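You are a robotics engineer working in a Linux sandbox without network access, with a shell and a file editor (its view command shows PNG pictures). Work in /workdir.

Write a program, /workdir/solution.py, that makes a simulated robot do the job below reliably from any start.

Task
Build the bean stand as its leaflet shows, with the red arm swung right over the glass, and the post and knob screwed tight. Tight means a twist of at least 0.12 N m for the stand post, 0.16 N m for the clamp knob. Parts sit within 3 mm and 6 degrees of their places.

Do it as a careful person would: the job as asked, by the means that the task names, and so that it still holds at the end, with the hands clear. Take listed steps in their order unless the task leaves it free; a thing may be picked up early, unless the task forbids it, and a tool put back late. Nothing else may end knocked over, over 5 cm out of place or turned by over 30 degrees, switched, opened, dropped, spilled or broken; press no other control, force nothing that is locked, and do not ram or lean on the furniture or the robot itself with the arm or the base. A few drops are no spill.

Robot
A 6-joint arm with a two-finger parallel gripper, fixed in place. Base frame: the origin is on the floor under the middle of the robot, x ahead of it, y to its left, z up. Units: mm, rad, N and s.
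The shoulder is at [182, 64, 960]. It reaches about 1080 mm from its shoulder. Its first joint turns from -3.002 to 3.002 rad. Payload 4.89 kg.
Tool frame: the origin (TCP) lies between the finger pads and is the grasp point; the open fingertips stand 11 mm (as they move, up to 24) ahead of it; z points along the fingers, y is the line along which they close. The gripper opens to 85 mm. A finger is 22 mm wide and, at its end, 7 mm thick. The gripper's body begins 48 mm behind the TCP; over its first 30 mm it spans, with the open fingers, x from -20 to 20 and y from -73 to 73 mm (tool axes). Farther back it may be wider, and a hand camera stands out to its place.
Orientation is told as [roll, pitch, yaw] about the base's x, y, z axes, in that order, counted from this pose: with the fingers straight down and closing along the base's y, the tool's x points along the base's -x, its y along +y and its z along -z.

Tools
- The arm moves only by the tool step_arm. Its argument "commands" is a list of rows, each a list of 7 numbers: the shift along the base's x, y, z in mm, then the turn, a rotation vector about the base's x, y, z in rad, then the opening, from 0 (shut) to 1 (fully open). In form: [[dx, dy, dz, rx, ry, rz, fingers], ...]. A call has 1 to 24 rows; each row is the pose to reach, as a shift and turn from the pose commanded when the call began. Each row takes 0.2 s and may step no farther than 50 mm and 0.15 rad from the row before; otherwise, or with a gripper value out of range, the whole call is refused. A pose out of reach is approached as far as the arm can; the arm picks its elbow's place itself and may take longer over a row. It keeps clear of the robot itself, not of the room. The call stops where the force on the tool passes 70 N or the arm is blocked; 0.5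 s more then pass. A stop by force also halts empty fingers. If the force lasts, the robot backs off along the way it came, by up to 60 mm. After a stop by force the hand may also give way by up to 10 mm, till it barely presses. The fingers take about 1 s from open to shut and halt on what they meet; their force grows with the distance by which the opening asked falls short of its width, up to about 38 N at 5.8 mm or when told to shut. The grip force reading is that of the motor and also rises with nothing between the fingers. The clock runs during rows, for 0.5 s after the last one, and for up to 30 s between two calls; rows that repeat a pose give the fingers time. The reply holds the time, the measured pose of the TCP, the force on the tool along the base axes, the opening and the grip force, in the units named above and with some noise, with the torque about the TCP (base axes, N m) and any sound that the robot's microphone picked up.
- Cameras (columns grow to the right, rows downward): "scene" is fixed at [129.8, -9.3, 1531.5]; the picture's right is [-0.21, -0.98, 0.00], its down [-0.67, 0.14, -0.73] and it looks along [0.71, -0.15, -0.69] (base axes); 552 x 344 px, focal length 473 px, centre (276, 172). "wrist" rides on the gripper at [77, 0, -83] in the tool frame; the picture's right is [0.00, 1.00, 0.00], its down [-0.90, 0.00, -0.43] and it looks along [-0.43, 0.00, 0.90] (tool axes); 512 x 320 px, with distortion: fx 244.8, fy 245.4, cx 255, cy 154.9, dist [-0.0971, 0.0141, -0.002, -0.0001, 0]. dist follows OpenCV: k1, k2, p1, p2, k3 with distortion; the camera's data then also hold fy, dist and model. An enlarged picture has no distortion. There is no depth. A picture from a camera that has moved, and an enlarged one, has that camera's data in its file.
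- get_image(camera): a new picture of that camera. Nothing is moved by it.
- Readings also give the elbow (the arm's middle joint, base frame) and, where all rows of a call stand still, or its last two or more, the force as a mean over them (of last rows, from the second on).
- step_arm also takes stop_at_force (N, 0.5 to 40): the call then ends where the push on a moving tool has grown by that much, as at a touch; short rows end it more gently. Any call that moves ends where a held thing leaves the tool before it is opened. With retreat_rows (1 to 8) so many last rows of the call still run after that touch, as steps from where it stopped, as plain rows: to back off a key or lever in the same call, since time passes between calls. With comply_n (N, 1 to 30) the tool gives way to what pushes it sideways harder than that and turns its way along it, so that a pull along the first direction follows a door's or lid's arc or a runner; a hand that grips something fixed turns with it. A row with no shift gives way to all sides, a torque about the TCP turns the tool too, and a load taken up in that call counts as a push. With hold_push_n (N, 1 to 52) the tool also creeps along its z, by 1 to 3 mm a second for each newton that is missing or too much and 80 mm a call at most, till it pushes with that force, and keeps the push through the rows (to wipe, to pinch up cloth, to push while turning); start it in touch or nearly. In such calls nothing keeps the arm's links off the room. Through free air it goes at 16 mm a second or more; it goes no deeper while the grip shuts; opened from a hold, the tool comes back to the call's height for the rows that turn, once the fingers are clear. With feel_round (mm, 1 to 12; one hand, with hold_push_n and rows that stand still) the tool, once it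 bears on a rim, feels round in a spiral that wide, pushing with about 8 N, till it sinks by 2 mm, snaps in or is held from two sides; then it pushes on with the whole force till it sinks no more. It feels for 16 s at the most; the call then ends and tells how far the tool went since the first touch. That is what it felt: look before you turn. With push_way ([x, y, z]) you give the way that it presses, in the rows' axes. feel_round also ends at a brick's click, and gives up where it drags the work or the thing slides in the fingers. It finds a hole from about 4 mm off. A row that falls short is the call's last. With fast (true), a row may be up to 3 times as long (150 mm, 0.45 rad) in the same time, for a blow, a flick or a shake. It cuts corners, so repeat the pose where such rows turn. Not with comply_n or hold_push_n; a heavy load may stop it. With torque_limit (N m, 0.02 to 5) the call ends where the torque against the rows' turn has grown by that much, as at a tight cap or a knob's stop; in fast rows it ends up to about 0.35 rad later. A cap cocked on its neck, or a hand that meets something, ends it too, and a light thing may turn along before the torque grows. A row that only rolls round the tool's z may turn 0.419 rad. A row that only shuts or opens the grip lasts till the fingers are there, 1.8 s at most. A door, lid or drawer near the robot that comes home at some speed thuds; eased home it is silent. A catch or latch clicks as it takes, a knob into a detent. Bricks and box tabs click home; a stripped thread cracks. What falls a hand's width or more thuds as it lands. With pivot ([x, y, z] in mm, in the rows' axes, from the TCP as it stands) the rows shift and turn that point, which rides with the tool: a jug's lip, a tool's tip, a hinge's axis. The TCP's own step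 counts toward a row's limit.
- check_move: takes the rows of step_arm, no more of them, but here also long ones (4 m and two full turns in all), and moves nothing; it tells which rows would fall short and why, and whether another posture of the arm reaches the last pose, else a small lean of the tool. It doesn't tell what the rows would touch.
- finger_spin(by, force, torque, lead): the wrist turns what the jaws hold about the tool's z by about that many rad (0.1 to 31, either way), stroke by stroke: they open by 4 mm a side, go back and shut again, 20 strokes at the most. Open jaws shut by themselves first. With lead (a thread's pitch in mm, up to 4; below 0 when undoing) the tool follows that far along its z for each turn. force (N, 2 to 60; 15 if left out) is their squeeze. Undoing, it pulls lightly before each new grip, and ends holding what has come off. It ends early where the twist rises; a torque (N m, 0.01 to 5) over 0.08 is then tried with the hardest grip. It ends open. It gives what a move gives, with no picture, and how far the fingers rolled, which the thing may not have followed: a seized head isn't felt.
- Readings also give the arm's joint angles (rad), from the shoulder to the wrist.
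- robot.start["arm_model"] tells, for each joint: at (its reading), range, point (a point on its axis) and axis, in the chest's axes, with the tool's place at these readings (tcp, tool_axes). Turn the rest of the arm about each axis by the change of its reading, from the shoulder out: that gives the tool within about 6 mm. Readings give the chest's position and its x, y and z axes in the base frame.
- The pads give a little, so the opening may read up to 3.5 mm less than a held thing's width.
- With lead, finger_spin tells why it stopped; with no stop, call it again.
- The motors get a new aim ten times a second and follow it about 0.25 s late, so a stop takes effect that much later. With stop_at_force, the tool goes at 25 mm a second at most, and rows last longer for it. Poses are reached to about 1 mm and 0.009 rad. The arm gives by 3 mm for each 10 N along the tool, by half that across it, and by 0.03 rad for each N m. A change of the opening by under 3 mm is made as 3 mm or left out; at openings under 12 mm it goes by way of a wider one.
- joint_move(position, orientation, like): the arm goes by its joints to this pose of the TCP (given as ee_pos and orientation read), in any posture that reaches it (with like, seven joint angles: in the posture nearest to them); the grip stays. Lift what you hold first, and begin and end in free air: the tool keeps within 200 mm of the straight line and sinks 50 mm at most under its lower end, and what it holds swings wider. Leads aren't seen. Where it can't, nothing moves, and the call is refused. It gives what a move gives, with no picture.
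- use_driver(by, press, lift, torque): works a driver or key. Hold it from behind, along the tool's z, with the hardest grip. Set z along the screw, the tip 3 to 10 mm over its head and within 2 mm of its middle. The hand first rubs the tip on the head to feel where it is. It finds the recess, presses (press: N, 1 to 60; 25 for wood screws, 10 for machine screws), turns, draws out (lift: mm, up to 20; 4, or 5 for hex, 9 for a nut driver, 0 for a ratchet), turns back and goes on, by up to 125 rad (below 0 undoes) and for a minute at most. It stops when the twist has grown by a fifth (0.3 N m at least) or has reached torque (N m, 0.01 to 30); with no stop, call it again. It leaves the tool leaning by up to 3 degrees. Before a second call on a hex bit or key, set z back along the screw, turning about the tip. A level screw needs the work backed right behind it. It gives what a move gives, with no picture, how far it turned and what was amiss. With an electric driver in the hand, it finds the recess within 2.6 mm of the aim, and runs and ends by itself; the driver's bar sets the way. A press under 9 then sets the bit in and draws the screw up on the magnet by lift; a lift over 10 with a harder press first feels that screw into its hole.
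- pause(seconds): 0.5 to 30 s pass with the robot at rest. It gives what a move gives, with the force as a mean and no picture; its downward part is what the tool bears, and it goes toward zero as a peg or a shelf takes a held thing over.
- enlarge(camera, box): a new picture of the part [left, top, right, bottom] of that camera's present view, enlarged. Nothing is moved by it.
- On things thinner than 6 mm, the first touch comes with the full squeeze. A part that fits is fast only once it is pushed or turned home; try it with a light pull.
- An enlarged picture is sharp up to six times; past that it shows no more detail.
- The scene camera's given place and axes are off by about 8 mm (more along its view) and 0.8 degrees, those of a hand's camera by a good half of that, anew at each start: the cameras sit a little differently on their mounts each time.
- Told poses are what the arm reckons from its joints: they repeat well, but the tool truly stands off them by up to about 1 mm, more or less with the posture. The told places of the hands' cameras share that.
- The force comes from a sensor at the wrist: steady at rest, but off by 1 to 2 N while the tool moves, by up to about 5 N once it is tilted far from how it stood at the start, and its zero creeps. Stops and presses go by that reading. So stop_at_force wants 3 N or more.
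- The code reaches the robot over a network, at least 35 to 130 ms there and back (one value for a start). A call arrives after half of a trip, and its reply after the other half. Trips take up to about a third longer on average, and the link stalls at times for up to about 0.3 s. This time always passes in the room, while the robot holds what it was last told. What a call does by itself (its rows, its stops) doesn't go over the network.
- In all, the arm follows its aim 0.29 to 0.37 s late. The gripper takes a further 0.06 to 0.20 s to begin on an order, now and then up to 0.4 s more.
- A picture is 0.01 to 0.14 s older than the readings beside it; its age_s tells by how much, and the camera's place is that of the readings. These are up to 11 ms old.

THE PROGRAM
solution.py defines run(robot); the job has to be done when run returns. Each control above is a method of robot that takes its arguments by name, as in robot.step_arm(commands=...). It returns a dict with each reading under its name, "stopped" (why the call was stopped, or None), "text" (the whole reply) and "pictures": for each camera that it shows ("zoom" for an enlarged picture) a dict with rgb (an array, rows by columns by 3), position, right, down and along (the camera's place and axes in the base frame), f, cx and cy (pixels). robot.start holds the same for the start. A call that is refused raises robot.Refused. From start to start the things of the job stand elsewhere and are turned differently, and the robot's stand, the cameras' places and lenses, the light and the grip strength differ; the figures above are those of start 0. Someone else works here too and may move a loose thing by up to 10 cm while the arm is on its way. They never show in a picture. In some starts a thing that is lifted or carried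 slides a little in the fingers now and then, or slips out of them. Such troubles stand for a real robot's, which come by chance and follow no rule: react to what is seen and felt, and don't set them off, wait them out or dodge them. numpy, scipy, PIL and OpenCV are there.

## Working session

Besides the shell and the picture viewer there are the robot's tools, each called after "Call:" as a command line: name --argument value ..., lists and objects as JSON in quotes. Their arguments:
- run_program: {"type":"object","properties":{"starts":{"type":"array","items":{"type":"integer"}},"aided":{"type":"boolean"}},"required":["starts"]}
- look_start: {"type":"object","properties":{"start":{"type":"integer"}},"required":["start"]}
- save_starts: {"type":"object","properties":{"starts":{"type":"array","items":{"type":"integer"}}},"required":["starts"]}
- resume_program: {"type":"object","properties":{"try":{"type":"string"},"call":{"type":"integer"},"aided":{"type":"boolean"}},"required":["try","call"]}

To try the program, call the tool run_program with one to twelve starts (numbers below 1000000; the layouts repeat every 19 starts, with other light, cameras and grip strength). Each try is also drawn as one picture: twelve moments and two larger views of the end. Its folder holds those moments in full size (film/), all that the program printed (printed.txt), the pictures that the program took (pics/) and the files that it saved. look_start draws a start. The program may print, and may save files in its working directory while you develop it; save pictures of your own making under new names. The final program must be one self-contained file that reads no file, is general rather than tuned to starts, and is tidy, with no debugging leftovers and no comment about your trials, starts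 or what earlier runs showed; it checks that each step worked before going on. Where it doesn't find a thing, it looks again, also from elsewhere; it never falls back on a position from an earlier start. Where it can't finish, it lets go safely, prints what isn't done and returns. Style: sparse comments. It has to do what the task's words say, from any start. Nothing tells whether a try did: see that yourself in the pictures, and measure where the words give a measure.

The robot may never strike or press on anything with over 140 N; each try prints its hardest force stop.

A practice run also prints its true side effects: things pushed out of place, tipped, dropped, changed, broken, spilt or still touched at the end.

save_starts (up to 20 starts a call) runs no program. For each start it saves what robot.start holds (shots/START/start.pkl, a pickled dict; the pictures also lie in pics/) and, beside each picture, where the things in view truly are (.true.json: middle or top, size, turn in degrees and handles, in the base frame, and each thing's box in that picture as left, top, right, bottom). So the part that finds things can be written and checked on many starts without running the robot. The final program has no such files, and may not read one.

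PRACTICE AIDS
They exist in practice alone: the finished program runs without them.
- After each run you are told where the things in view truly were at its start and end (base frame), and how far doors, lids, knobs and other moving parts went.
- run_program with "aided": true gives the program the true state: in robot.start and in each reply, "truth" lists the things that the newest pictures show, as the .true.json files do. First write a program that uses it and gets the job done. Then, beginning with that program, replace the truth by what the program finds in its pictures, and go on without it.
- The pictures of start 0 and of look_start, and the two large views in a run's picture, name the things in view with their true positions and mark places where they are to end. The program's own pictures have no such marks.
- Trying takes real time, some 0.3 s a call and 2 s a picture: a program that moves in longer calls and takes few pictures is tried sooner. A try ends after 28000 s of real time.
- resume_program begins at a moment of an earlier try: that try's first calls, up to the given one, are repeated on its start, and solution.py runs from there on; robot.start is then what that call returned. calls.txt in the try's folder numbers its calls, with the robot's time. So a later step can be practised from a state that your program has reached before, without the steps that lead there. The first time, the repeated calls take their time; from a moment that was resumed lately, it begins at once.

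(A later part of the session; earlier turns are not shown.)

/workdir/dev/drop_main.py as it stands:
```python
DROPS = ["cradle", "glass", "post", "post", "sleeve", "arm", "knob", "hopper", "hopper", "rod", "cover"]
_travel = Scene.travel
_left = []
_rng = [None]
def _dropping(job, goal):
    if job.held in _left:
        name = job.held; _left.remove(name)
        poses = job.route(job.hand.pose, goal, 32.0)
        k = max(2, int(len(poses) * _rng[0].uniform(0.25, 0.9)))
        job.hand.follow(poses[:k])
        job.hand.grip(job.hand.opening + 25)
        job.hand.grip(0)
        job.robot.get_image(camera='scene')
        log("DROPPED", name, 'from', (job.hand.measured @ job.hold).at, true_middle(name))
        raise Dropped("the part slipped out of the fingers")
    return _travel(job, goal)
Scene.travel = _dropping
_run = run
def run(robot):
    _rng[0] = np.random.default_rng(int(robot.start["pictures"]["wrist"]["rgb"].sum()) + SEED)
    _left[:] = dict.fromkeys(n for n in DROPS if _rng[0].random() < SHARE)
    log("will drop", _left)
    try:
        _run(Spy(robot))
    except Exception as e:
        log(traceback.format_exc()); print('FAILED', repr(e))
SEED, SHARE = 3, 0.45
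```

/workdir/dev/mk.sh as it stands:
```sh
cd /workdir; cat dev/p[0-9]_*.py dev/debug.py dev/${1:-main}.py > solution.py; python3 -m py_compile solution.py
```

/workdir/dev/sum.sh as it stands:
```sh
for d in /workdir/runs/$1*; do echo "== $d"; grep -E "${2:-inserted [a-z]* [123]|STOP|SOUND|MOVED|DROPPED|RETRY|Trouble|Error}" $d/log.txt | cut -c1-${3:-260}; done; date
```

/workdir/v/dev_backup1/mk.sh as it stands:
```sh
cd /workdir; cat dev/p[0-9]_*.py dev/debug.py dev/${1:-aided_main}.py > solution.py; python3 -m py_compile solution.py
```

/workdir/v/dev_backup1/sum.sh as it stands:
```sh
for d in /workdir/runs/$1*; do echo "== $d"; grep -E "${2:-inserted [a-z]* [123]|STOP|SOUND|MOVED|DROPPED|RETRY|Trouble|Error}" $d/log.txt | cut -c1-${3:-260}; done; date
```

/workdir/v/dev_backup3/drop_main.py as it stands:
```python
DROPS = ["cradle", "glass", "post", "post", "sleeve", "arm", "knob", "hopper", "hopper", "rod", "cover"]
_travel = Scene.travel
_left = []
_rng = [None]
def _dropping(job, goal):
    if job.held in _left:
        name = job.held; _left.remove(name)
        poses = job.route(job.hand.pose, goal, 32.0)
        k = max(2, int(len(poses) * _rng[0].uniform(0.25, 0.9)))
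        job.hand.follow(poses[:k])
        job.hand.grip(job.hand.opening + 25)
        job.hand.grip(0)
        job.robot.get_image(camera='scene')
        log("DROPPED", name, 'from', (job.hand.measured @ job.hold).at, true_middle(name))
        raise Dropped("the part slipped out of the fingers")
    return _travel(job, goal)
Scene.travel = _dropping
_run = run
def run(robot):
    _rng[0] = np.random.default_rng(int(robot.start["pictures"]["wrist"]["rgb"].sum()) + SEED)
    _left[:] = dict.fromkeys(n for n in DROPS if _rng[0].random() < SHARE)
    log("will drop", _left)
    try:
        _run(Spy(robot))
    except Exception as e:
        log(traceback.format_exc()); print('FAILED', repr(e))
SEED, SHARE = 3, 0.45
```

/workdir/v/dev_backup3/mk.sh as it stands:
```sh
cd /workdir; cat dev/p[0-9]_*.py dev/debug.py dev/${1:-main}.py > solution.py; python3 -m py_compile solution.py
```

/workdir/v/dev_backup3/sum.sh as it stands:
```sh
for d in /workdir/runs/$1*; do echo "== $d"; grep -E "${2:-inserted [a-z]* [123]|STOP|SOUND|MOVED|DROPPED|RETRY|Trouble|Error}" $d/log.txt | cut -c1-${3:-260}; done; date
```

Call:
run_program --starts '[69,70,71,72]'

```text
start 69: the program ran to its end; ended at 976 s after 484 calls; force stops 0; side effects: none; picture: runs/045_start69/film.png
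truly, at the start (base frame, mm): stand base middle [903.0, 67.0, 741.0], turned -63.0 degrees; glass cradle middle [1070.0, -40.0, 742.0], turned 26.0 degrees; measuring glass middle [920.0, -193.0, 763.0], turned -80.0 degrees; spacer sleeve middle [624.0, 65.0, 745.0], turned -28.0 degrees; swing arm middle [795.0, -4.0, 741.0], turned -52.0 degrees; bean hopper middle [643.0, 173.0, 772.0], turned 52.0 degrees; stopper rod middle [720.0, 140.0, 806.0], turned -45.0 degrees; hopper cover middle [786.0, -119.0, 742.0], turned 149.0 degrees; stand post middle [679.0, 99.0, 800.0], turned -45.0 degrees; clamp knob middle [723.0, -70.0, 741.0], turned -39.0 degrees; dome night light middle [407.0, 293.0, 773.0], turned -45.0 degrees; red bulb middle [467.0, 233.0, 772.0], turned -45.0 degrees; yellow bulb adapter middle [463.0, 350.0, 777.0], turned -45.0 degrees; blue bulb middle [524.0, 289.0, 772.0], turned -45.0 degrees; blue bulb adapter middle [528.0, 172.0, 777.0], turned -45.0 degrees; green bulb adapter middle [585.0, 228.0, 777.0], turned -45.0 degrees
truly, at the end (base frame, mm): stand base middle [902.0, 67.0, 741.0], turned -62.0 degrees; glass cradle middle [923.0, 27.0, 756.0], turned 21.0 degrees; measuring glass middle [922.0, 27.0, 781.0], turned -67.0 degrees; spacer sleeve middle [877.0, 116.0, 830.0], turned -70.0 degrees; swing arm middle [902.0, 68.0, 854.0], turned -62.0 degrees; bean hopper middle [924.0, 27.0, 868.0], turned 56.0 degrees; stopper rod middle [924.0, 27.0, 900.0], turned -52.0 degrees; hopper cover middle [924.0, 26.0, 917.0], turned 162.0 degrees; stand post middle [877.0, 115.0, 810.0], turned -117.0 degrees; clamp knob middle [877.0, 115.0, 878.0], turned -19.0 degrees; bean stand leaflet middle [1071.0, 200.0, 863.0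], turned -46.0 degrees
truly, parts that move: brown mailer left inner wall turns from 90 (shut) to 0 (open) degrees: 0 at the start, 0 to 0 on the way, 0 at the end; brown mailer left wall top turns from 90 (shut) to 0 (open) degrees: 0 at the start, 0 to 0 on the way, 0 at the end; brown mailer left outer wall turns from 90 (shut) to 0 (open) degrees: -0 at the start, -0 to -0 on the way, -0 at the end; brown mailer left front ear turns from 90 (shut) to 0 (open) degrees: -0 at the start, -0 to -0 on the way, -0 at the end; brown mailer left lid wing turns from 90 (shut) to 0 (open) degrees: 0 at the start, 0 to 0 on the way, 0 at the end; brown mailer left back ear turns from 90 (shut) to 0 (open) degrees: 0 at the start, 0 to 0 on the way, 0 at the end
Trouble: the glass is not where it was expected.
The bean stand is built.

start 70: the program ran to its end; ended at 941 s after 492 calls; force stops 0; side effects: none; picture: runs/045_start70/film.png
truly, at the start (base frame, mm): stand base middle [975.0, 129.0, 741.0], turned -44.0 degrees; glass cradle middle [1013.0, -176.0, 742.0], turned 145.0 degrees; measuring glass middle [859.0, -59.0, 763.0], turned -6.0 degrees; spacer sleeve middle [924.0, -227.0, 745.0], turned -39.0 degrees; swing arm middle [756.0, 23.0, 741.0], turned -56.0 degrees; bean hopper middle [819.0, 310.0, 772.0], turned 125.0 degrees; stopper rod middle [755.0, 175.0, 806.0], turned -45.0 degrees; hopper cover middle [813.0, 109.0, 742.0], turned -136.0 degrees; stand post middle [714.0, 134.0, 800.0], turned -45.0 degrees; clamp knob middle [590.0, 118.0, 741.0], turned 84.0 degrees; blue bulb adapter middle [564.0, 207.0, 777.0], turned -45.0 degrees; green bulb adapter middle [620.0, 264.0, 777.0], turned -45.0 degrees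; red bulb middle [503.0, 268.0, 772.0], turned -45.0 degrees; blue bulb middle [559.0, 325.0, 772.0], turned -45.0 degrees; dome night light middle [442.0, 329.0, 773.0], turned -45.0 degrees; yellow bulb adapter middle [499.0, 385.0, 777.0], turned -45.0 degrees
truly, at the end (base frame, mm): stand base middle [974.0, 129.0, 741.0], turned -44.0 degrees; glass cradle middle [1006.0, 98.0, 756.0], turned 169.0 degrees; measuring glass middle [1006.0, 98.0, 781.0], turned 6.0 degrees; spacer sleeve middle [935.0, 167.0, 830.0], turned -17.0 degrees; swing arm middle [973.0, 130.0, 854.0], turned -44.0 degrees; bean hopper middle [1007.0, 98.0, 868.0], turned 110.0 degrees; stopper rod middle [1008.0, 97.0, 900.0], turned -51.0 degrees; hopper cover middle [1008.0, 97.0, 917.0], turned 111.0 degrees; stand post middle [935.0, 167.0, 810.0], turned -65.0 degrees; clamp knob middle [935.0, 167.0, 878.0], turned 135.0 degrees; bean stand leaflet middle [1092.0, 250.0, 863.0], turned -45.0 degrees; green bulb adapter middle [620.0, 264.0, 777.0], turned -45.0 degrees
truly, parts that move: brown mailer left inner wall turns from 90 (shut) to 0 (open) degrees: 0 at the start, 0 to 0 on the way, 0 at the end; brown mailer left wall top turns from 90 (shut) to 0 (open) degrees: 0 at the start, 0 to 0 on the way, 0 at the end; brown mailer left outer wall turns from 90 (shut) to 0 (open) degrees: -0 at the start, -0 to -0 on the way, -0 at the end; brown mailer left back ear turns from 90 (shut) to 0 (open) degrees: 0 at the start, 0 to 0 on the way, 0 at the end; brown mailer left front ear turns from 90 (shut) to 0 (open) degrees: -0 at the start, -0 to -0 on the way, -0 at the end
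The bean stand is built.

start 71: the program ran to its end; ended at 1009 s after 502 calls; force stops 0; side effects: none; picture: runs/045_start71/film.png
truly, at the start (base frame, mm): stand base middle [855.0, 15.0, 741.0], turned 127.0 degrees; glass cradle middle [1015.0, -108.0, 742.0], turned 118.0 degrees; measuring glass middle [843.0, -251.0, 763.0], turned 23.0 degrees; spacer sleeve middle [681.0, 222.0, 745.0], turned 135.0 degrees; swing arm middle [742.0, -53.0, 741.0], turned -74.0 degrees; bean hopper middle [509.0, 13.0, 772.0], turned -92.0 degrees; stopper rod middle [649.0, 69.0, 806.0], turned -45.0 degrees; hopper cover middle [807.0, -156.0, 742.0], turned 66.0 degrees; stand post middle [608.0, 28.0, 800.0], turned -45.0 degrees; clamp knob middle [628.0, -99.0, 741.0], turned 100.0 degrees; green bulb adapter middle [514.0, 158.0, 777.0], turned -45.0 degrees; blue bulb adapter middle [457.0, 101.0, 777.0], turned -45.0 degrees; blue bulb middle [453.0, 218.0, 772.0], turned -45.0 degrees; red bulb middle [397.0, 162.0, 772.0], turned -45.0 degrees; yellow bulb adapter middle [392.0, 279.0, 777.0], turned -45.0 degrees; dome night light middle [336.0, 223.0, 773.0], turned -45.0 degrees
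truly, at the end (base frame, mm): stand base middle [855.0, 14.0, 741.0], turned 127.0 degrees; glass cradle middle [828.0, 50.0, 756.0], turned 133.0 degrees; measuring glass middle [828.0, 49.0, 781.0], turned 44.0 degrees; spacer sleeve middle [888.0, -30.0, 830.0], turned 144.0 degrees; swing arm middle [855.0, 12.0, 854.0], turned 127.0 degrees; bean hopper middle [827.0, 49.0, 868.0], turned -83.0 degrees; stopper rod middle [826.0, 49.0, 900.0], turned -43.0 degrees; hopper cover middle [826.0, 49.0, 917.0], turned 81.0 degrees; stand post middle [888.0, -29.0, 810.0], turned -83.0 degrees; clamp knob middle [888.0, -29.0, 878.0], turned 111.0 degrees; bean stand leaflet middle [952.0, 183.0, 863.0], turned -45.0 degrees; green bulb adapter middle [514.0, 158.0, 777.0], turned -45.0 degrees
truly, parts that move: brown mailer left inner wall turns from 90 (shut) to 0 (open) degrees: 0 at the start, 0 to 0 on the way, 0 at the end; brown mailer left lid wing turns from 90 (shut) to 0 (open) degrees: 0 at the start, 0 to 0 on the way, 0 at the end; brown mailer left back ear turns from 90 (shut) to 0 (open) degrees: 0 at the start, 0 to 0 on the way, 0 at the end; brown mailer left wall top turns from 90 (shut) to 0 (open) degrees: 0 at the start, 0 to 0 on the way, 0 at the end; brown mailer left outer wall turns from 90 (shut) to 0 (open) degrees: -0 at the start, -0 to -0 on the way, -0 at the end; brown mailer left front ear turns from 90 (shut) to 0 (open) degrees: -0 at the start, -0 to -0 on the way, -0 at the end
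The bean stand is built.

start 72: the program ran to its end; ended at 926 s after 474 calls; force stops 0; side effects: none; picture: runs/045_start72/film.png
truly, at the start (base frame, mm): stand base middle [814.0, 57.0, 741.0], turned -47.0 degrees; glass cradle middle [947.0, -45.0, 742.0], turned 128.0 degrees; measuring glass middle [870.0, -224.0, 763.0], turned -77.0 degrees; spacer sleeve middle [824.0, -277.0, 745.0], turned -33.0 degrees; swing arm middle [690.0, -9.0, 741.0], turned -58.0 degrees; bean hopper middle [636.0, 214.0, 772.0], turned -119.0 degrees; stopper rod middle [614.0, 105.0, 806.0], turned -45.0 degrees; hopper cover middle [728.0, -187.0, 742.0], turned 103.0 degrees; stand post middle [573.0, 64.0, 800.0], turned -45.0 degrees; clamp knob middle [609.0, -81.0, 741.0], turned 56.0 degrees; blue bulb adapter middle [422.0, 136.0, 777.0], turned -45.0 degrees; green bulb adapter middle [479.0, 193.0, 777.0], turned -45.0 degrees; blue bulb middle [418.0, 254.0, 772.0], turned -45.0 degrees
truly, at the end (base frame, mm): stand base middle [814.0, 57.0, 741.0], turned -47.0 degrees; glass cradle middle [844.0, 24.0, 756.0], turned 116.0 degrees; measuring glass middle [845.0, 24.0, 781.0], turned -61.0 degrees; spacer sleeve middle [776.0, 97.0, 830.0], turned -7.0 degrees; swing arm middle [812.0, 58.0, 854.0], turned -47.0 degrees; bean hopper middle [844.0, 24.0, 868.0], turned -120.0 degrees; stopper rod middle [844.0, 24.0, 900.0], turned -50.0 degrees; hopper cover middle [845.0, 23.0, 917.0], turned 81.0 degrees; stand post middle [776.0, 97.0, 810.0], turned -70.0 degrees; clamp knob middle [776.0, 97.0, 878.0], turned 83.0 degrees; bean stand leaflet middle [950.0, 179.0, 863.0], turned -45.0 degrees
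truly, parts that move: brown mailer left inner wall turns from 90 (shut) to 0 (open) degrees: 0 at the start, 0 to 0 on the way, 0 at the end; brown mailer left wall top turns from 90 (shut) to 0 (open) degrees: 0 at the start, 0 to 0 on the way, 0 at the end; brown mailer left outer wall turns from 90 (shut) to 0 (open) degrees: -0 at the start, -0 to -0 on the way, -0 at the end; brown mailer left front ear turns from 90 (shut) to 0 (open) degrees: -0 at the start, -0 to -0 on the way, -0 at the end; brown mailer left lid wing turns from 90 (shut) to 0 (open) degrees: 0 at the start, 0 to 0 on the way, 0 at the end; brown mailer left back ear turns from 90 (shut) to 0 (open) degrees: 0 at the start, 0 to 0 on the way, 0 at the end
Trouble: the part slipped out of the fingers.
The bean stand is built.
```

```bash
cd /workdir; ls runs | tail -8; sh dev/sum.sh 045 'inserted [a-z]* [123]|STOP|SOUND|MOVED|DROPPED|RETRY|Trouble|Error|hopper aside|swung|relocate|close |twist' 230
```

```text
041_start68
042_start67
043_start67
044_start67
045_start69
045_start70
045_start71
045_start72
== /workdir/runs/045_start69
RETRY Trouble('the glass is not where it was expected') 167.8 [ 918.   -192.7   861.3    -0.37    0.  ] 
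  relocate glass [(1.42, array([ 835., -163.,  764.]), 0), (0.89, array([ 840., -167.,  764.]), 180), (0.52, array([ 835., -163.,  764.]), 0), (0.46, array([ 848., -166.,  757.]), 85), (0.42, array([ 841., -110.,  757.]), 85), (0.
  [8] close glass [ 836.82 -163.5   731.14] 0.62 0.0
  twist [ 0.   -0.02 -0.01 -0.01  0.   -0.    0.01  0.1   0.14  0.13  0.18  0.2   0.19  0.21] 14 [0.9, -0.1, 0.8]
  twist on [0.07 0.07 0.08 0.07 0.07 0.07 0.06 0.07 0.06 0.06 0.07 0.06 0.06 0.06] [1.6, 0.5, -0.2]
  twist [0.06 0.07 0.06 0.06 0.07 0.06 0.06 0.06 0.02 0.03 0.01 0.02 0.07 0.2 ] 22 [1.2, -0.7, -0.1]
swung 7.98 [-0.1, 0.3, 0.3] 38.0
  twist [0.   0.25 0.28] 3 [0.8, -0.5, 0.6]
hopper aside 0.9 [ 99.79   0.9  137.84] 
hopper aside 0.7 [ 99.84   0.7  137.91] 
== /workdir/runs/045_start70
  twist [0.   0.01 0.01 0.01 0.01 0.1  0.13 0.16 0.18 0.12 0.17 0.12 0.1  0.16] 16 [0.8, -0.6, -0.3]
  twist on [0.03 0.03 0.04 0.05 0.06 0.06 0.06 0.05 0.05 0.05 0.05 0.03 0.05 0.06] [5.5, 0.1, -0.2]
  twist [0.06 0.05 0.05 0.05 0.05 0.03 0.05 0.06 0.04 0.03 0.02 0.04 0.1  0.14] 22 [4.1, -1.1, 0.1]
swung 4.21 [-1.0, -1.4, -1.4] 37.9
  twist [0.   0.19 0.22 0.21 0.27] 5 [0.9, -0.7, -0.5]
swung 5.42 [-0.8, -2.7, -0.7] 37.9
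  twist [0.   0.29] 2 [2.0, -0.9, 2.4]
hopper aside 1.05 [100.21   1.05 137.3 ] 
hopper aside 0.55 [ 99.89   0.54 139.59] 
== /workdir/runs/045_start71
  relocate post [(0.26, array([775., 231., 741.]), 90), (0.26, array([365., 223., 800.]), 0), (0.25, array([585., 227., 741.]), 90), (0.24, array([817., 267., 800.]), 0), (0.24, array([606.,  27., 800.]), 0), (0.15, array([1019., 
  [1] close post [743.57 280.25 743.68] 0.19 92.53
  [2] close post [615.17 202.4  753.34] 0.25 99.09
  [3] close post [851.16 342.01 751.08] 0.17 95.1
  [4] close post [608.44  28.02 734.71] 0.57 0.0
  twist [ 0.    0.01 -0.01 -0.01  0.   -0.02 -0.01  0.13  0.13  0.15  0.18  0.21  0.19] 13 [0.1, 2.7, 0.1]
inserted sleeve 1 [-0.03  0.63  0.2 ] [-0.2, 0.2, 0.6]
  twist on [0.05 0.07 0.04 0.05 0.05 0.06 0.05 0.02 0.02 0.04 0.03 0.06 0.04 0.05] [-0.5, 0.4, 0.1]
  twist [ 0.05  0.02  0.02  0.04  0.03  0.06  0.04  0.05 -0.    0.04  0.02  0.02  0.08  0.22] 22 [0.3, 0.1, 0.0]
swung 8.73 [-0.9, 0.0, 0.8] 37.9
  twist [0.   0.2  0.25 0.27] 4 [-0.2, 0.3, 0.1]
swung 0.75 [-0.1, -0.7, 0.5] 37.9
  twist [0.   0.27] 2 [-3.5, -0.1, 0.4]
hopper aside -1.84 [ 99.92  -1.84 138.  ] 
swung 1.51 [0.0, 0.4, 0.2] 12.0
hopper aside 0.99 [ 99.59   0.99 138.11] 
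hopper aside 1.02 [100.03   1.02 138.54] 
== /workdir/runs/045_start72
  twist [-0.01  0.    0.01  0.09  0.13  0.14  0.16  0.16  0.15  0.12  0.11  0.05  0.12  0.16] 18 [0.7, 0.6, 0.9]
inserted sleeve 1 [-0.39 -0.22 -0.98] [1.9, 2.1, 0.6]
  twist on [0.06 0.05 0.07 0.06 0.07 0.07 0.06 0.05 0.07 0.05 0.06 0.05 0.07 0.1 ] [0.1, 0.3, 1.7]
  twist [0.05 0.07 0.06 0.07 0.07 0.06 0.05 0.07 0.05 0.06 0.05 0.07 0.1  0.19] 17 [0.2, -0.1, 0.9]
swung 4.8 [-0.9, 0.7, 2.2] 38.0
  twist [0.   0.2  0.25] 3 [4.3, 0.8, 1.5]
hopper aside -0.71 [ 99.62  -0.71 137.31] 
STOP 412 step_arm 832.1 [754.4, -100.9, 1007.7] stopped in row 15: the held thing left the tool; the commanded pose is now the measured one
SOUND 412 step_arm 832.1 ['heard: thud']
RETRY Dropped('the part slipped out of the fingers') 832.1 [ 754.4  -100.9  1007.7    -0.37    0.  ] 
  relocate cover [(1.92, array([ 720., -134.,  743.]), 0), (1.62, array([ 718., -132.,  743.]), 180), (1.03, array([ 715., -127.,  748.]), 140), (0.64, array([ 720., -134.,  743.]), 0), (0.54, array([ 718., -132.,  743.]), 180), (
  [67] close cover [ 721.06 -132.91  730.85] 0.76 0.0
hopper aside -0.84 [ 99.94  -0.84 138.32] 
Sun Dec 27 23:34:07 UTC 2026
```

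View /workdir/runs/045_start72/film.png

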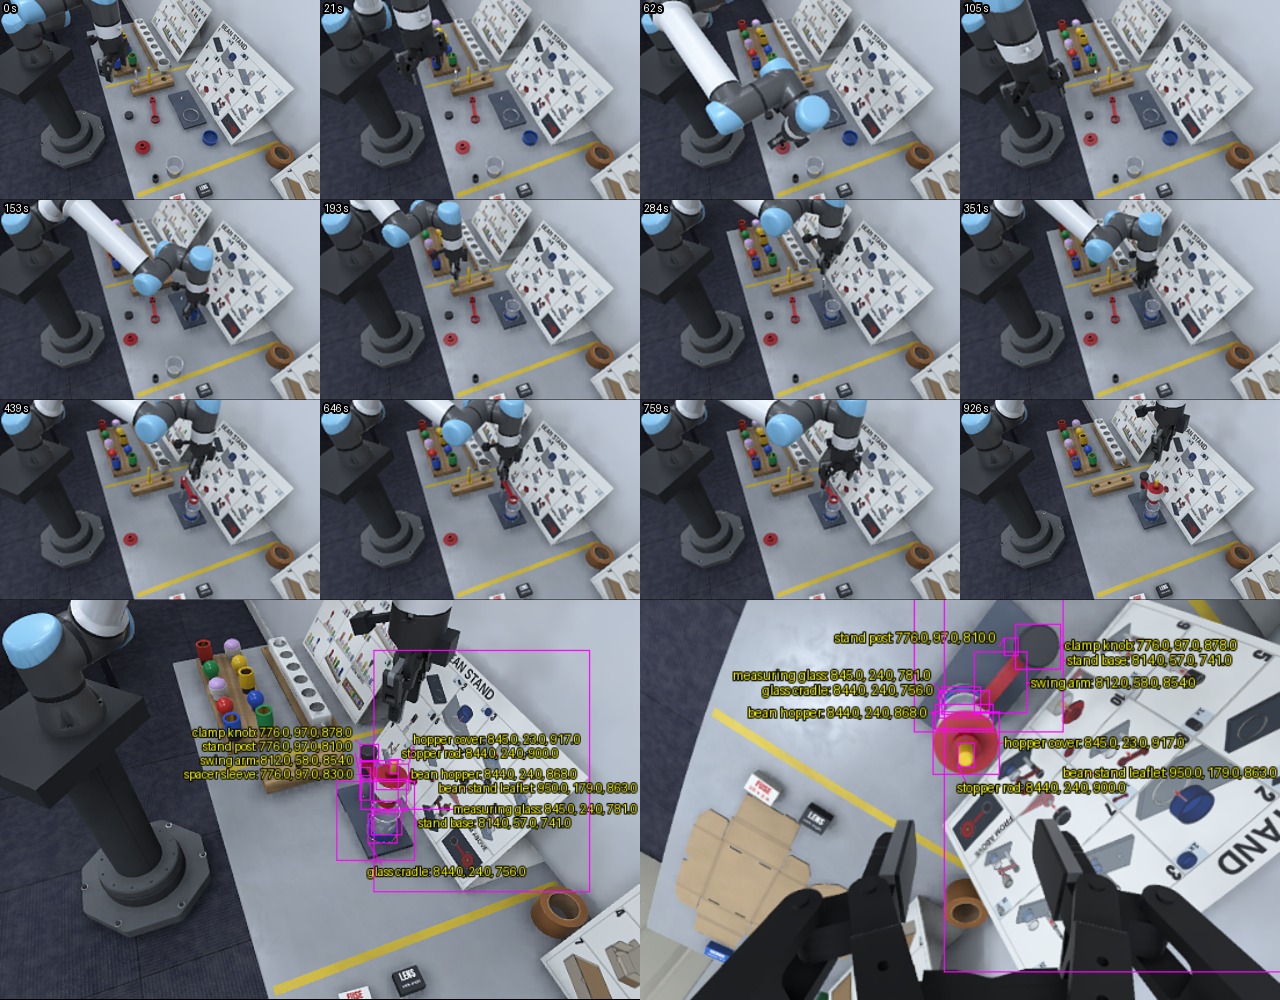

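```bash
cd /workdir; sed -i 's/^SEED, SHARE = .*/SEED, SHARE = 5, 0.35/' dev/drop_main.py; sh dev/mk.sh drop_main; tail -1 solution.py
```

```text
SEED, SHARE = 5, 0.35
```

Call:
run_program --starts '[73,74,75,76]'

```text
start 73: the program ran to its end; ended at 1677 s after 777 calls; force stops 0; side effects: none; picture: runs/046_start73/film.png
truly, at the start (base frame, mm): stand base middle [836.0, 93.0, 741.0], turned -30.0 degrees; glass cradle middle [1069.0, -98.0, 742.0], turned 62.0 degrees; measuring glass middle [916.0, -82.0, 763.0], turned 118.0 degrees; spacer sleeve middle [739.0, 265.0, 745.0], turned -166.0 degrees; swing arm middle [790.0, -107.0, 741.0], turned -42.0 degrees; bean hopper middle [626.0, -60.0, 772.0], turned 81.0 degrees; stopper rod middle [649.0, 140.0, 806.0], turned -45.0 degrees; hopper cover middle [533.0, 43.0, 742.0], turned 68.0 degrees; stand post middle [608.0, 99.0, 800.0], turned -45.0 degrees; clamp knob middle [725.0, -141.0, 741.0], turned -29.0 degrees
truly, at the end (base frame, mm): stand base middle [836.0, 93.0, 741.0], turned -30.0 degrees; glass cradle middle [876.0, 71.0, 756.0], turned 77.0 degrees; measuring glass middle [877.0, 71.0, 781.0], turned 127.0 degrees; spacer sleeve middle [788.0, 120.0, 830.0], turned 164.0 degrees; swing arm middle [846.0, 41.0, 755.0], turned -33.0 degrees; bean hopper middle [626.0, -60.0, 772.0], turned 81.0 degrees; stopper rod middle [649.0, 140.0, 806.0], turned -45.0 degrees; hopper cover middle [533.0, 43.0, 742.0], turned 68.0 degrees; stand post middle [788.0, 120.0, 810.0], turned -62.0 degrees; clamp knob middle [725.0, -141.0, 741.0], turned -29.0 degrees; bean stand leaflet middle [985.0, 215.0, 863.0], turned -45.0 degrees; lens box middle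 [1022.0, -209.0, 739.0], turned 43.0 degrees; fuse box middle [955.0, -276.0, 739.0], turned 39.0 degrees
truly, parts that move: brown mailer left inner wall turns from 90 (shut) to 0 (open) degrees: 0 at the start, 0 to 0 on the way, 0 at the end; brown mailer left wall top turns from 90 (shut) to 0 (open) degrees: 0 at the start, 0 to 0 on the way, 0 at the end; brown mailer left outer wall turns from 90 (shut) to 0 (open) degrees: -0 at the start, -0 to -0 on the way, -0 at the end; brown mailer left back ear turns from 90 (shut) to 0 (open) degrees: 0 at the start, 0 to 0 on the way, 0 at the end; brown mailer left lid wing turns from 90 (shut) to 0 (open) degrees: 0 at the start, 0 to 0 on the way, 0 at the end
Trouble: the part slipped out of the fingers.
Trouble: the part slipped out of the fingers.
Trouble: the part slipped out of the fingers.
Trouble: the arm cannot be found.
Trouble: the arm cannot be found.
Trouble: the arm cannot be found.
Trouble: the arm cannot be found.
Stopped: the arm cannot be found. Not done: fitting the arm, fitting the knob, clamping the arm over the glass, fitting the hopper, fitting the rod, checking the hopper's place, fitting the cover, the last check.

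start 74: the program ran to its end; ended at 1089 s after 527 calls; force stops 0; side effects: none; picture: runs/046_start74/film.png
truly, at the start (base frame, mm): stand base middle [760.0, 37.0, 741.0], turned -48.0 degrees; glass cradle middle [943.0, -64.0, 742.0], turned -149.0 degrees; measuring glass middle [883.0, -228.0, 763.0], turned 134.0 degrees; spacer sleeve middle [514.0, -15.0, 745.0], turned 120.0 degrees; swing arm middle [699.0, -78.0, 741.0], turned -36.0 degrees; bean hopper middle [665.0, 230.0, 772.0], turned 138.0 degrees; stopper rod middle [614.0, 105.0, 806.0], turned -45.0 degrees; hopper cover middle [818.0, -160.0, 742.0], turned -112.0 degrees; stand post middle [573.0, 64.0, 800.0], turned -45.0 degrees; clamp knob middle [797.0, -257.0, 741.0], turned 51.0 degrees; blue bulb adapter middle [422.0, 136.0, 777.0], turned -45.0 degrees; green bulb adapter middle [479.0, 193.0, 777.0], turned -45.0 degrees; red bulb middle [361.0, 197.0, 772.0], turned -45.0 degrees
truly, at the end (base frame, mm): stand base middle [760.0, 37.0, 741.0], turned -48.0 degrees; glass cradle middle [790.0, 4.0, 756.0], turned -134.0 degrees; measuring glass middle [789.0, 5.0, 781.0], turned -67.0 degrees; spacer sleeve middle [642.0, 51.0, 740.0], turned -82.0 degrees; swing arm middle [699.0, -78.0, 741.0], turned -36.0 degrees; bean hopper middle [665.0, 230.0, 772.0], turned 138.0 degrees; stopper rod middle [614.0, 105.0, 806.0], turned -45.0 degrees; hopper cover middle [818.0, -160.0, 742.0], turned -112.0 degrees; stand post middle [723.0, 79.0, 810.0], turned -71.0 degrees; clamp knob middle [797.0, -257.0, 741.0], turned 51.0 degrees; green bulb adapter middle [479.0, 193.0, 777.0], turned -45.0 degrees; blue bulb adapter middle [422.0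, 136.0, 777.0], turned -45.0 degrees; bean stand leaflet middle [950.0, 179.0, 863.0], turned -45.0 degrees; blue bulb middle [418.0, 254.0, 772.0], turned -45.0 degrees; red bulb middle [361.0, 197.0, 772.0], turned -45.0 degrees
truly, parts that move: brown mailer left inner wall turns from 90 (shut) to 0 (open) degrees: 0 at the start, 0 to 0 on the way, 0 at the end; brown mailer left wall top turns from 90 (shut) to 0 (open) degrees: 0 at the start, 0 to 0 on the way, 0 at the end; brown mailer left outer wall turns from 90 (shut) to 0 (open) degrees: -0 at the start, -0 to -0 on the way, -0 at the end; brown mailer left lid wing turns from 90 (shut) to 0 (open) degrees: 0 at the start, 0 to 0 on the way, 0 at the end; brown mailer left back ear turns from 90 (shut) to 0 (open) degrees: 0 at the start, 0 to 0 on the way, 0 at the end; brown mailer left front ear turns from 90 (shut) to 0 (open) degrees: -0 at the start, -0 to -0 on the way, -0 at the end
Trouble: the part slipped out of the fingers.
Trouble: the part slipped out of the fingers.
Trouble: the part slipped out of the fingers.
Trouble: no way to take the sleeve.
Trouble: no way to take the sleeve.
Trouble: no way to take the sleeve.
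Trouble: no way to take the sleeve.
Stopped: no way to take the sleeve. Not done: fitting the sleeve, fitting the arm, fitting the knob, clamping the arm over the glass, fitting the hopper, fitting the rod, checking the hopper's place, fitting the cover, the last check.

start 75: the program ran to its end; ended at 1174 s after 544 calls; force stops 0; side effects: none; picture: runs/046_start75/film.png
truly, at the start (base frame, mm): stand base middle [772.0, 174.0, 741.0], turned -50.0 degrees; glass cradle middle [967.0, -45.0, 742.0], turned -66.0 degrees; measuring glass middle [844.0, -8.0, 763.0], turned -57.0 degrees; spacer sleeve middle [792.0, -58.0, 745.0], turned -141.0 degrees; swing arm middle [647.0, 89.0, 741.0], turned 113.0 degrees; bean hopper middle [645.0, 338.0, 772.0], turned -102.0 degrees; stopper rod middle [578.0, 211.0, 806.0], turned -45.0 degrees; hopper cover middle [711.0, -116.0, 742.0], turned 44.0 degrees; stand post middle [537.0, 170.0, 800.0], turned -45.0 degrees; clamp knob middle [578.0, 19.0, 741.0], turned -128.0 degrees; yellow bulb adapter middle [322.0, 421.0, 777.0], turned -45.0 degrees; blue bulb middle [383.0, 360.0, 772.0], turned -45.0 degrees; dome night light middle [265.0, 364.0, 773.0], turned -45.0 degrees; red bulb middle [326.0, 303.0, 772.0], turned -45.0 degrees; green bulb adapter middle [443.0, 299.0, 777.0], turned -45.0 degrees; blue bulb adapter middle [387.0, 243.0, 777.0], turned -45.0 degrees
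truly, at the end (base frame, mm): stand base middle [772.0, 174.0, 741.0], turned -50.0 degrees; glass cradle middle [802.0, 141.0, 756.0], turned -24.0 degrees; measuring glass middle [802.0, 140.0, 781.0], turned 102.0 degrees; spacer sleeve middle [736.0, 216.0, 830.0], turned -118.0 degrees; swing arm middle [771.0, 176.0, 854.0], turned -49.0 degrees; bean hopper middle [645.0, 338.0, 772.0], turned -102.0 degrees; stopper rod middle [578.0, 211.0, 806.0], turned -45.0 degrees; hopper cover middle [711.0, -116.0, 742.0], turned 44.0 degrees; stand post middle [737.0, 216.0, 810.0], turned -55.0 degrees; clamp knob middle [774.0, 215.0, 755.0], turned -49.0 degrees; bean stand leaflet middle [921.0, 281.0, 863.0], turned -45.0 degrees; green bulb adapter middle [443.0, 299.0, 777.0], turned -45.0 degrees
truly, parts that move: brown mailer left inner wall turns from 90 (shut) to 0 (open) degrees: 0 at the start, 0 to 0 on the way, 0 at the end; brown mailer left wall top turns from 90 (shut) to 0 (open) degrees: 0 at the start, 0 to 0 on the way, 0 at the end; brown mailer left front ear turns from 90 (shut) to 0 (open) degrees: -0 at the start, -0 to -0 on the way, -0 at the end; brown mailer left outer wall turns from 90 (shut) to 0 (open) degrees: -0 at the start, -0 to -0 on the way, -0 at the end; brown mailer left back ear turns from 90 (shut) to 0 (open) degrees: 0 at the start, 0 to 0 on the way, 0 at the end; brown mailer left lid wing turns from 90 (shut) to 0 (open) degrees: 0 at the start, 0 to 0 on the way, 0 at the end
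Trouble: the part slipped out of the fingers.
Trouble: the part slipped out of the fingers.
Trouble: the part slipped out of the fingers.
Trouble: the part is out of view.
Trouble: the part is out of view.
Trouble: no way to take the knob.
Trouble: the part is out of view.
Stopped: the part is out of view. Not done: fitting the knob, clamping the arm over the glass, fitting the hopper, fitting the rod, checking the hopper's place, fitting the cover, the last check.

start 76: the program ran to its end; ended at 1649 s after 720 calls; force stops 0; side effects: none; picture: runs/046_start76/film.png
truly, at the start (base frame, mm): stand base middle [928.0, 89.0, 741.0], turned -51.0 degrees; glass cradle middle [988.0, -206.0, 742.0], turned -1.0 degrees; measuring glass middle [1019.0, -63.0, 763.0], turned -11.0 degrees; spacer sleeve middle [940.0, -95.0, 745.0], turned 146.0 degrees; swing arm middle [806.0, 40.0, 741.0], turned -70.0 degrees; bean hopper middle [641.0, 1.0, 772.0], turned -46.0 degrees; stopper rod middle [720.0, 140.0, 806.0], turned -45.0 degrees; hopper cover middle [759.0, -117.0, 742.0], turned -127.0 degrees; stand post middle [679.0, 99.0, 800.0], turned -45.0 degrees; clamp knob middle [690.0, -80.0, 741.0], turned -118.0 degrees; blue bulb adapter middle [528.0, 172.0, 777.0], turned -45.0 degrees; green bulb adapter middle [585.0, 228.0, 777.0], turned -45.0 degrees; red bulb middle [467.0, 233.0, 772.0], turned -45.0 degrees; blue bulb middle [524.0, 289.0, 772.0], turned -45.0 degrees; dome night light middle [407.0, 293.0, 773.0], turned -45.0 degrees; yellow bulb adapter middle [463.0, 350.0, 777.0], turned -45.0 degrees
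truly, at the end (base frame, mm): stand base middle [928.0, 89.0, 741.0], turned -51.0 degrees; glass cradle middle [957.0, 54.0, 756.0], turned 13.0 degrees; measuring glass middle [1010.0, 103.0, 769.0], turned -17.0 degrees; spacer sleeve middle [940.0, -95.0, 745.0], turned 146.0 degrees; swing arm middle [806.0, 40.0, 741.0], turned -70.0 degrees; bean hopper middle [641.0, 1.0, 772.0], turned -46.0 degrees; stopper rod middle [720.0, 140.0, 806.0], turned -45.0 degrees; hopper cover middle [759.0, -117.0, 742.0], turned -127.0 degrees; stand post middle [679.0, 99.0, 800.0], turned -45.0 degrees; clamp knob middle [690.0, -80.0, 741.0], turned -118.0 degrees; lamp strip leaflet middle [716.0, 555.0, 863.0], turned -44.0 degrees; green bulb adapter middle [585.0, 228.0, 777.0], turned -45.0 degrees; bean stand leaflet middle [1059.0, 215.0, 863.0], turned -46.0 degrees; blue bulb middle [524.0, 289.0, 772.0], turned -45.0 degrees
truly, parts that move: brown mailer left inner wall turns from 90 (shut) to 0 (open) degrees: 0 at the start, 0 to 0 on the way, 0 at the end; brown mailer left wall top turns from 90 (shut) to 0 (open) degrees: 0 at the start, 0 to 0 on the way, 0 at the end; brown mailer left outer wall turns from 90 (shut) to 0 (open) degrees: -0 at the start, -0 to -0 on the way, -0 at the end; brown mailer left front ear turns from 90 (shut) to 0 (open) degrees: -0 at the start, -0 to -0 on the way, -0 at the end; brown mailer left lid wing turns from 90 (shut) to 0 (open) degrees: 0 at the start, 0 to 0 on the way, 0 at the end; brown mailer lid turns from 90 (shut) to 0 (open) degrees: -0 at the start, -0 to -0 on the way, -0 at the end; brown mailer left back ear turns from 90 (shut) to 0 (open) degrees: 0 at the start, 0 to 0 on the way, 0 at the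 end
Trouble: the part slipped out of the fingers.
Trouble: the part slipped out of the fingers.
Trouble: the glass cannot be found.
Trouble: the glass cannot be found.
Trouble: no way to take the glass.
Trouble: the glass cannot be found.
Stopped: the glass cannot be found. Not done: fitting the glass, fitting the post, screwing the post tight, fitting the sleeve, fitting the arm, fitting the knob, clamping the arm over the glass, fitting the hopper, fitting the rod, checking the hopper's place, fitting the cover, the last check.
```

```bash
cd /workdir; sh dev/sum.sh 046 'will drop|inserted [a-z]* [123]|STOP|MOVED|DROPPED|RETRY|Trouble|Error|hopper aside|close |set down' 200
```

```text
== /workdir/runs/046_start73
will drop ['cradle', 'sleeve', 'arm', 'rod']
DROPPED cradle from [1032.7   -73.02  826.06] []
RETRY Dropped('the part slipped out of the fingers') 162.0 [1028.23  -75.7   855.54   -2.68    0.52] 
  [3] close cradle [1039.36  -87.82  731.06] 0.81 0.0
STOP 232 step_arm 497.0 [757.0, 237.9, 938.7] stopped in row 12: the held thing left the tool; the commanded pose is now the measured one
RETRY Dropped('the part slipped out of the fingers') 497.0 [757.   237.9  938.7   -1.85   0.  ] 
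  [27] close sleeve [747.23 252.99 730.73] 0.85 0.0
DROPPED arm from [801.1   68.65 901.12] []
RETRY Dropped('the part slipped out of the fingers') 624.5 [843.43  42.09 929.79  -0.55   0.  ] 
RETRY Trouble('the arm cannot be found') 875.7 [878.29 -27.3  851.46  -1.4    0.  ] 
RETRY Trouble('the arm cannot be found') 1148.5 [877.09 -28.1  851.46  -1.4    0.  ] 
RETRY Trouble('the arm cannot be found') 1415.1 [859.69  -4.98 851.46  -1.37   0.  ] 
RETRY Trouble('the arm cannot be found') 1666.9 [860.49  -5.78 851.46   1.02   0.  ] 
== /workdir/runs/046_start74
will drop ['cradle', 'glass', 'sleeve', 'arm', 'hopper', 'rod']
DROPPED cradle from [834.05  -5.67 764.47] []
RETRY Dropped('the part slipped out of the fingers') 150.4 [833.61  -5.15 792.5   -0.18   0.  ] 
  [3] close cradle [854.23 -32.12 738.45] 0.61 19.89
set down cradle [ 0.53  0.07 -0.58] 0.38 [-0.26 -0.03]
DROPPED glass from [812.37 -34.88 782.95] []
RETRY Dropped('the part slipped out of the fingers') 305.3 [813.07 -35.37 849.35  -0.18   0.  ] 
  [13] close glass [851.87 -67.15 752.15] 0.44 83.63
  [14] close glass [924.25 -15.86 745.75] 0.16 81.19
  [15] close glass [799.45 282.23 769.24] 0.24 97.23
  [16] close glass [ 933.02 -250.93  743.09] 0.21 87.15
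  [17] close glass [851.79 -66.63 753.54] 0.48 85.78
  [18] close glass [817.32 -73.12 769.37] 0.1 102.2
  [19] close glass [642.25 386.29 751.6 ] 0.29 95.91
  [20] close glass [431.12 275.55 741.56] 0.25 72.78
set down glass [ 0.16 -0.45 -1.55] 0.1 [-0.76  1.22]
DROPPED sleeve from [584.7   11.11 903.94] []
RETRY Dropped('the part slipped out of the fingers') 731.4 [584.08  10.64 936.     0.11   0.  ] 
  [39] close sleeve [626.96  48.64 741.5 ] 0.75 91.29
RETRY NoWay('no way to take the sleeve') 802.2 [641.94  50.7  851.17   2.66   0.  ] 
  [40] close sleeve [657.04  53.2  741.01] 0.77 90.42
RETRY NoWay('no way to take the sleeve') 900.5 [641.94  49.9  851.17   2.65   0.  ] 
  [41] close sleeve [626.86  48.66 740.9 ] 0.76 90.06
RETRY NoWay('no way to take the sleeve') 989.5 [641.94  49.9  851.17   2.65   0.  ] 
  [42] close sleeve [657.01  53.31 741.06] 0.74 90.64
RETRY NoWay('no way to take the sleeve') 1080.9 [641.94  49.9  851.17   2.65   0.  ] 
== /workdir/runs/046_start75
will drop ['glass', 'sleeve', 'knob', 'cover']
DROPPED glass from [844.46  -8.7  783.95] []
RETRY Dropped('the part slipped out of the fingers') 187.1 [844.39  -8.69 850.79  -0.18   0.  ] 
  [9] close glass [846.37  23.88 755.53] 0.41 85.02
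  [10] close glass [796.95 360.77 751.62] 0.17 94.63
  [11] close glass [911.64 -96.06 756.47] 0.19 87.01
  [12] close glass [846.1   24.   755.88] 0.41 85.29
  [13] close glass [ 813.17 -226.91  744.58] 0.15 85.36
  [14] close glass [846.44  23.06 754.25] 0.39 83.56
set down glass [ 0.22 -0.55  1.16] 0.17 [0.88 1.21]
DROPPED sleeve from [792.87 -59.12 843.94] []
RETRY Dropped('the part slipped out of the fingers') 581.9 [792.69 -59.44 876.54  -0.27   0.  ] 
  [33] close sleeve [793.01 -59.29 731.26] 0.78 0.0
DROPPED knob from [773.9  214.   900.55] []
RETRY Dropped('the part slipped out of the fingers') 749.0 [774.4  213.76 928.87   0.06   0.  ] 
  [49] close knob [774.27 214.22 744.27] 0.55 0.0
RETRY Trouble('the part is out of view') 854.5 [779.05 218.82 773.78   0.76   0.42] 
  [51] close knob [774.22 214.29 744.63] 0.52 0.0
RETRY Trouble('the part is out of view') 961.4 [778.92 219.   774.16   0.76   0.42] 
  [53] close knob [774.24 214.22 744.29] 0.54 0.0
RETRY NoWay('no way to take the knob') 1051.7 [772.   211.2  887.82   2.91   0.  ] 
  [54] close knob [774.08 214.41 744.31] 0.5 0.0
RETRY Trouble('the part is out of view') 1168.7 [779.46 218.93 773.84   0.76   0.42] 
== /workdir/runs/046_start76
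will drop ['cradle', 'glass', 'post', 'arm', 'hopper']
DROPPED cradle from [997.69  48.8  792.98] []
RETRY Dropped('the part slipped out of the fingers') 163.7 [993.9   49.31 822.96  -0.09  -0.3 ] 
  [3] close cradle [999.81  50.83 746.95] 0.83 7.3
DROPPED glass from [988.    85.66 798.76] []
RETRY Dropped('the part slipped out of the fingers') 315.5 [988.06  86.17 866.51  -0.09  -0.3 ] 
  [12] close glass [1005.17   96.24  735.17] 0.25 22.48
  [13] close glass [926.63 291.12 748.31] 0.17 85.2
  [14] close glass [1120.59 -172.41  747.65] 0.13 85.83
  [15] close glass [1016.41  171.08  741.9 ] 0.16 78.17
  [16] close glass [1011.45  110.27  732.35] 0.24 11.06
  [17] close glass [385.1  493.56 758.62] 0.19 85.07
  [18] close glass [909.34 312.31 753.24] 0.27 95.03
  [19] close glass [1106.17 -201.76  792.03] 0.15 168.9
  [20] close glass [756.31 228.65 749.11] 0.16 84.12
  [21] close glass [384.82 493.92 758.96] 0.2 85.42
  [22] close glass [725.45 -61.84 737.06] 0.18 72.37
  [23] close glass [649.66 488.96 747.36] 0.19 85.55
RETRY Trouble('the glass cannot be found') 696.0 [615.28 470.19 866.18  -0.68   0.  ] 
  [24] close glass [1013.47  102.66  726.68] 0.2 11.95
  [25] close glass [925.13 287.85 750.9 ] 0.18 81.63
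  [26] close glass [1097.72 -208.32  793.89] 0.13 179.29
  [27] close glass [1012.06  175.98  744.17] 0.16 76.67
  [28] close glass [387.35 491.08 757.93] 0.21 84.73
  [29] close glass [904.52 267.07 745.37] 0.25 93.13
  [30] close glass [1107.81 -208.36  794.9 ] 0.15 168.31
  [31] close glass [459.59 595.29 773.84] 0.21 103.44
  [32] close glass [717.54 -64.38 755.71] 0.17 94.07
  [33] close glass [417.24 142.49 755.97] 0.23 84.07
RETRY Trouble('the glass cannot be found') 1070.0 [636.18 144.12 866.18   2.02   0.  ] 
  [34] close glass [1014.97  107.3   734.56] 0.22 10.83
  [35] close glass [904.85 268.11 747.36] 0.32 92.24
  [36] close glass [1106.82 -202.16  791.34] 0.13 169.5
  [37] close glass [388.48 490.45 757.68] 0.19 85.08
  [38] close glass [798.48 453.42 773.44] 0.22 102.34
  [39] close glass [715.06 -62.1  758.54] 0.16 94.23
RETRY NoWay('no way to take the glass') 1252.7 [683.01 -82.3  872.97  -1.55   0.  ] 
  [40] close glass [779.38 438.42 759.94] 0.19 85.19
  [41] close glass [743.29 382.67 745.28] 0.17 82.36
  [42] close glass [871.36 324.32 746.49] 0.19 86.94
  [43] close glass [874.17 325.83 750.91] 0.18 85.03
  [44] close glass [529.88 636.11 758.75] 0.2 92.37
  [45] close glass [1106.54 -202.11  791.77] 0.13 169.36
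  [46] close glass [907.22 273.66 766.6 ] 0.21 86.35
  [47] close glass [723.79 330.82 754.4 ] 0.15 79.85
  [48] close glass [806.11 241.25 754.31] 0.15 86.78
  [49] close glass [755.84 388.66 761.6 ] 0.17 94.24
  [50] close glass [1106.11 -208.84  798.45] 0.13 168.18
  [51] close glass [794.06 415.22 746.17] 0.2 83.63
RETRY Trouble('the glass cannot be found') 1638.6 [810.18 396.92 967.52  -0.47   0.  ] 
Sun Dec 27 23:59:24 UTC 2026
```

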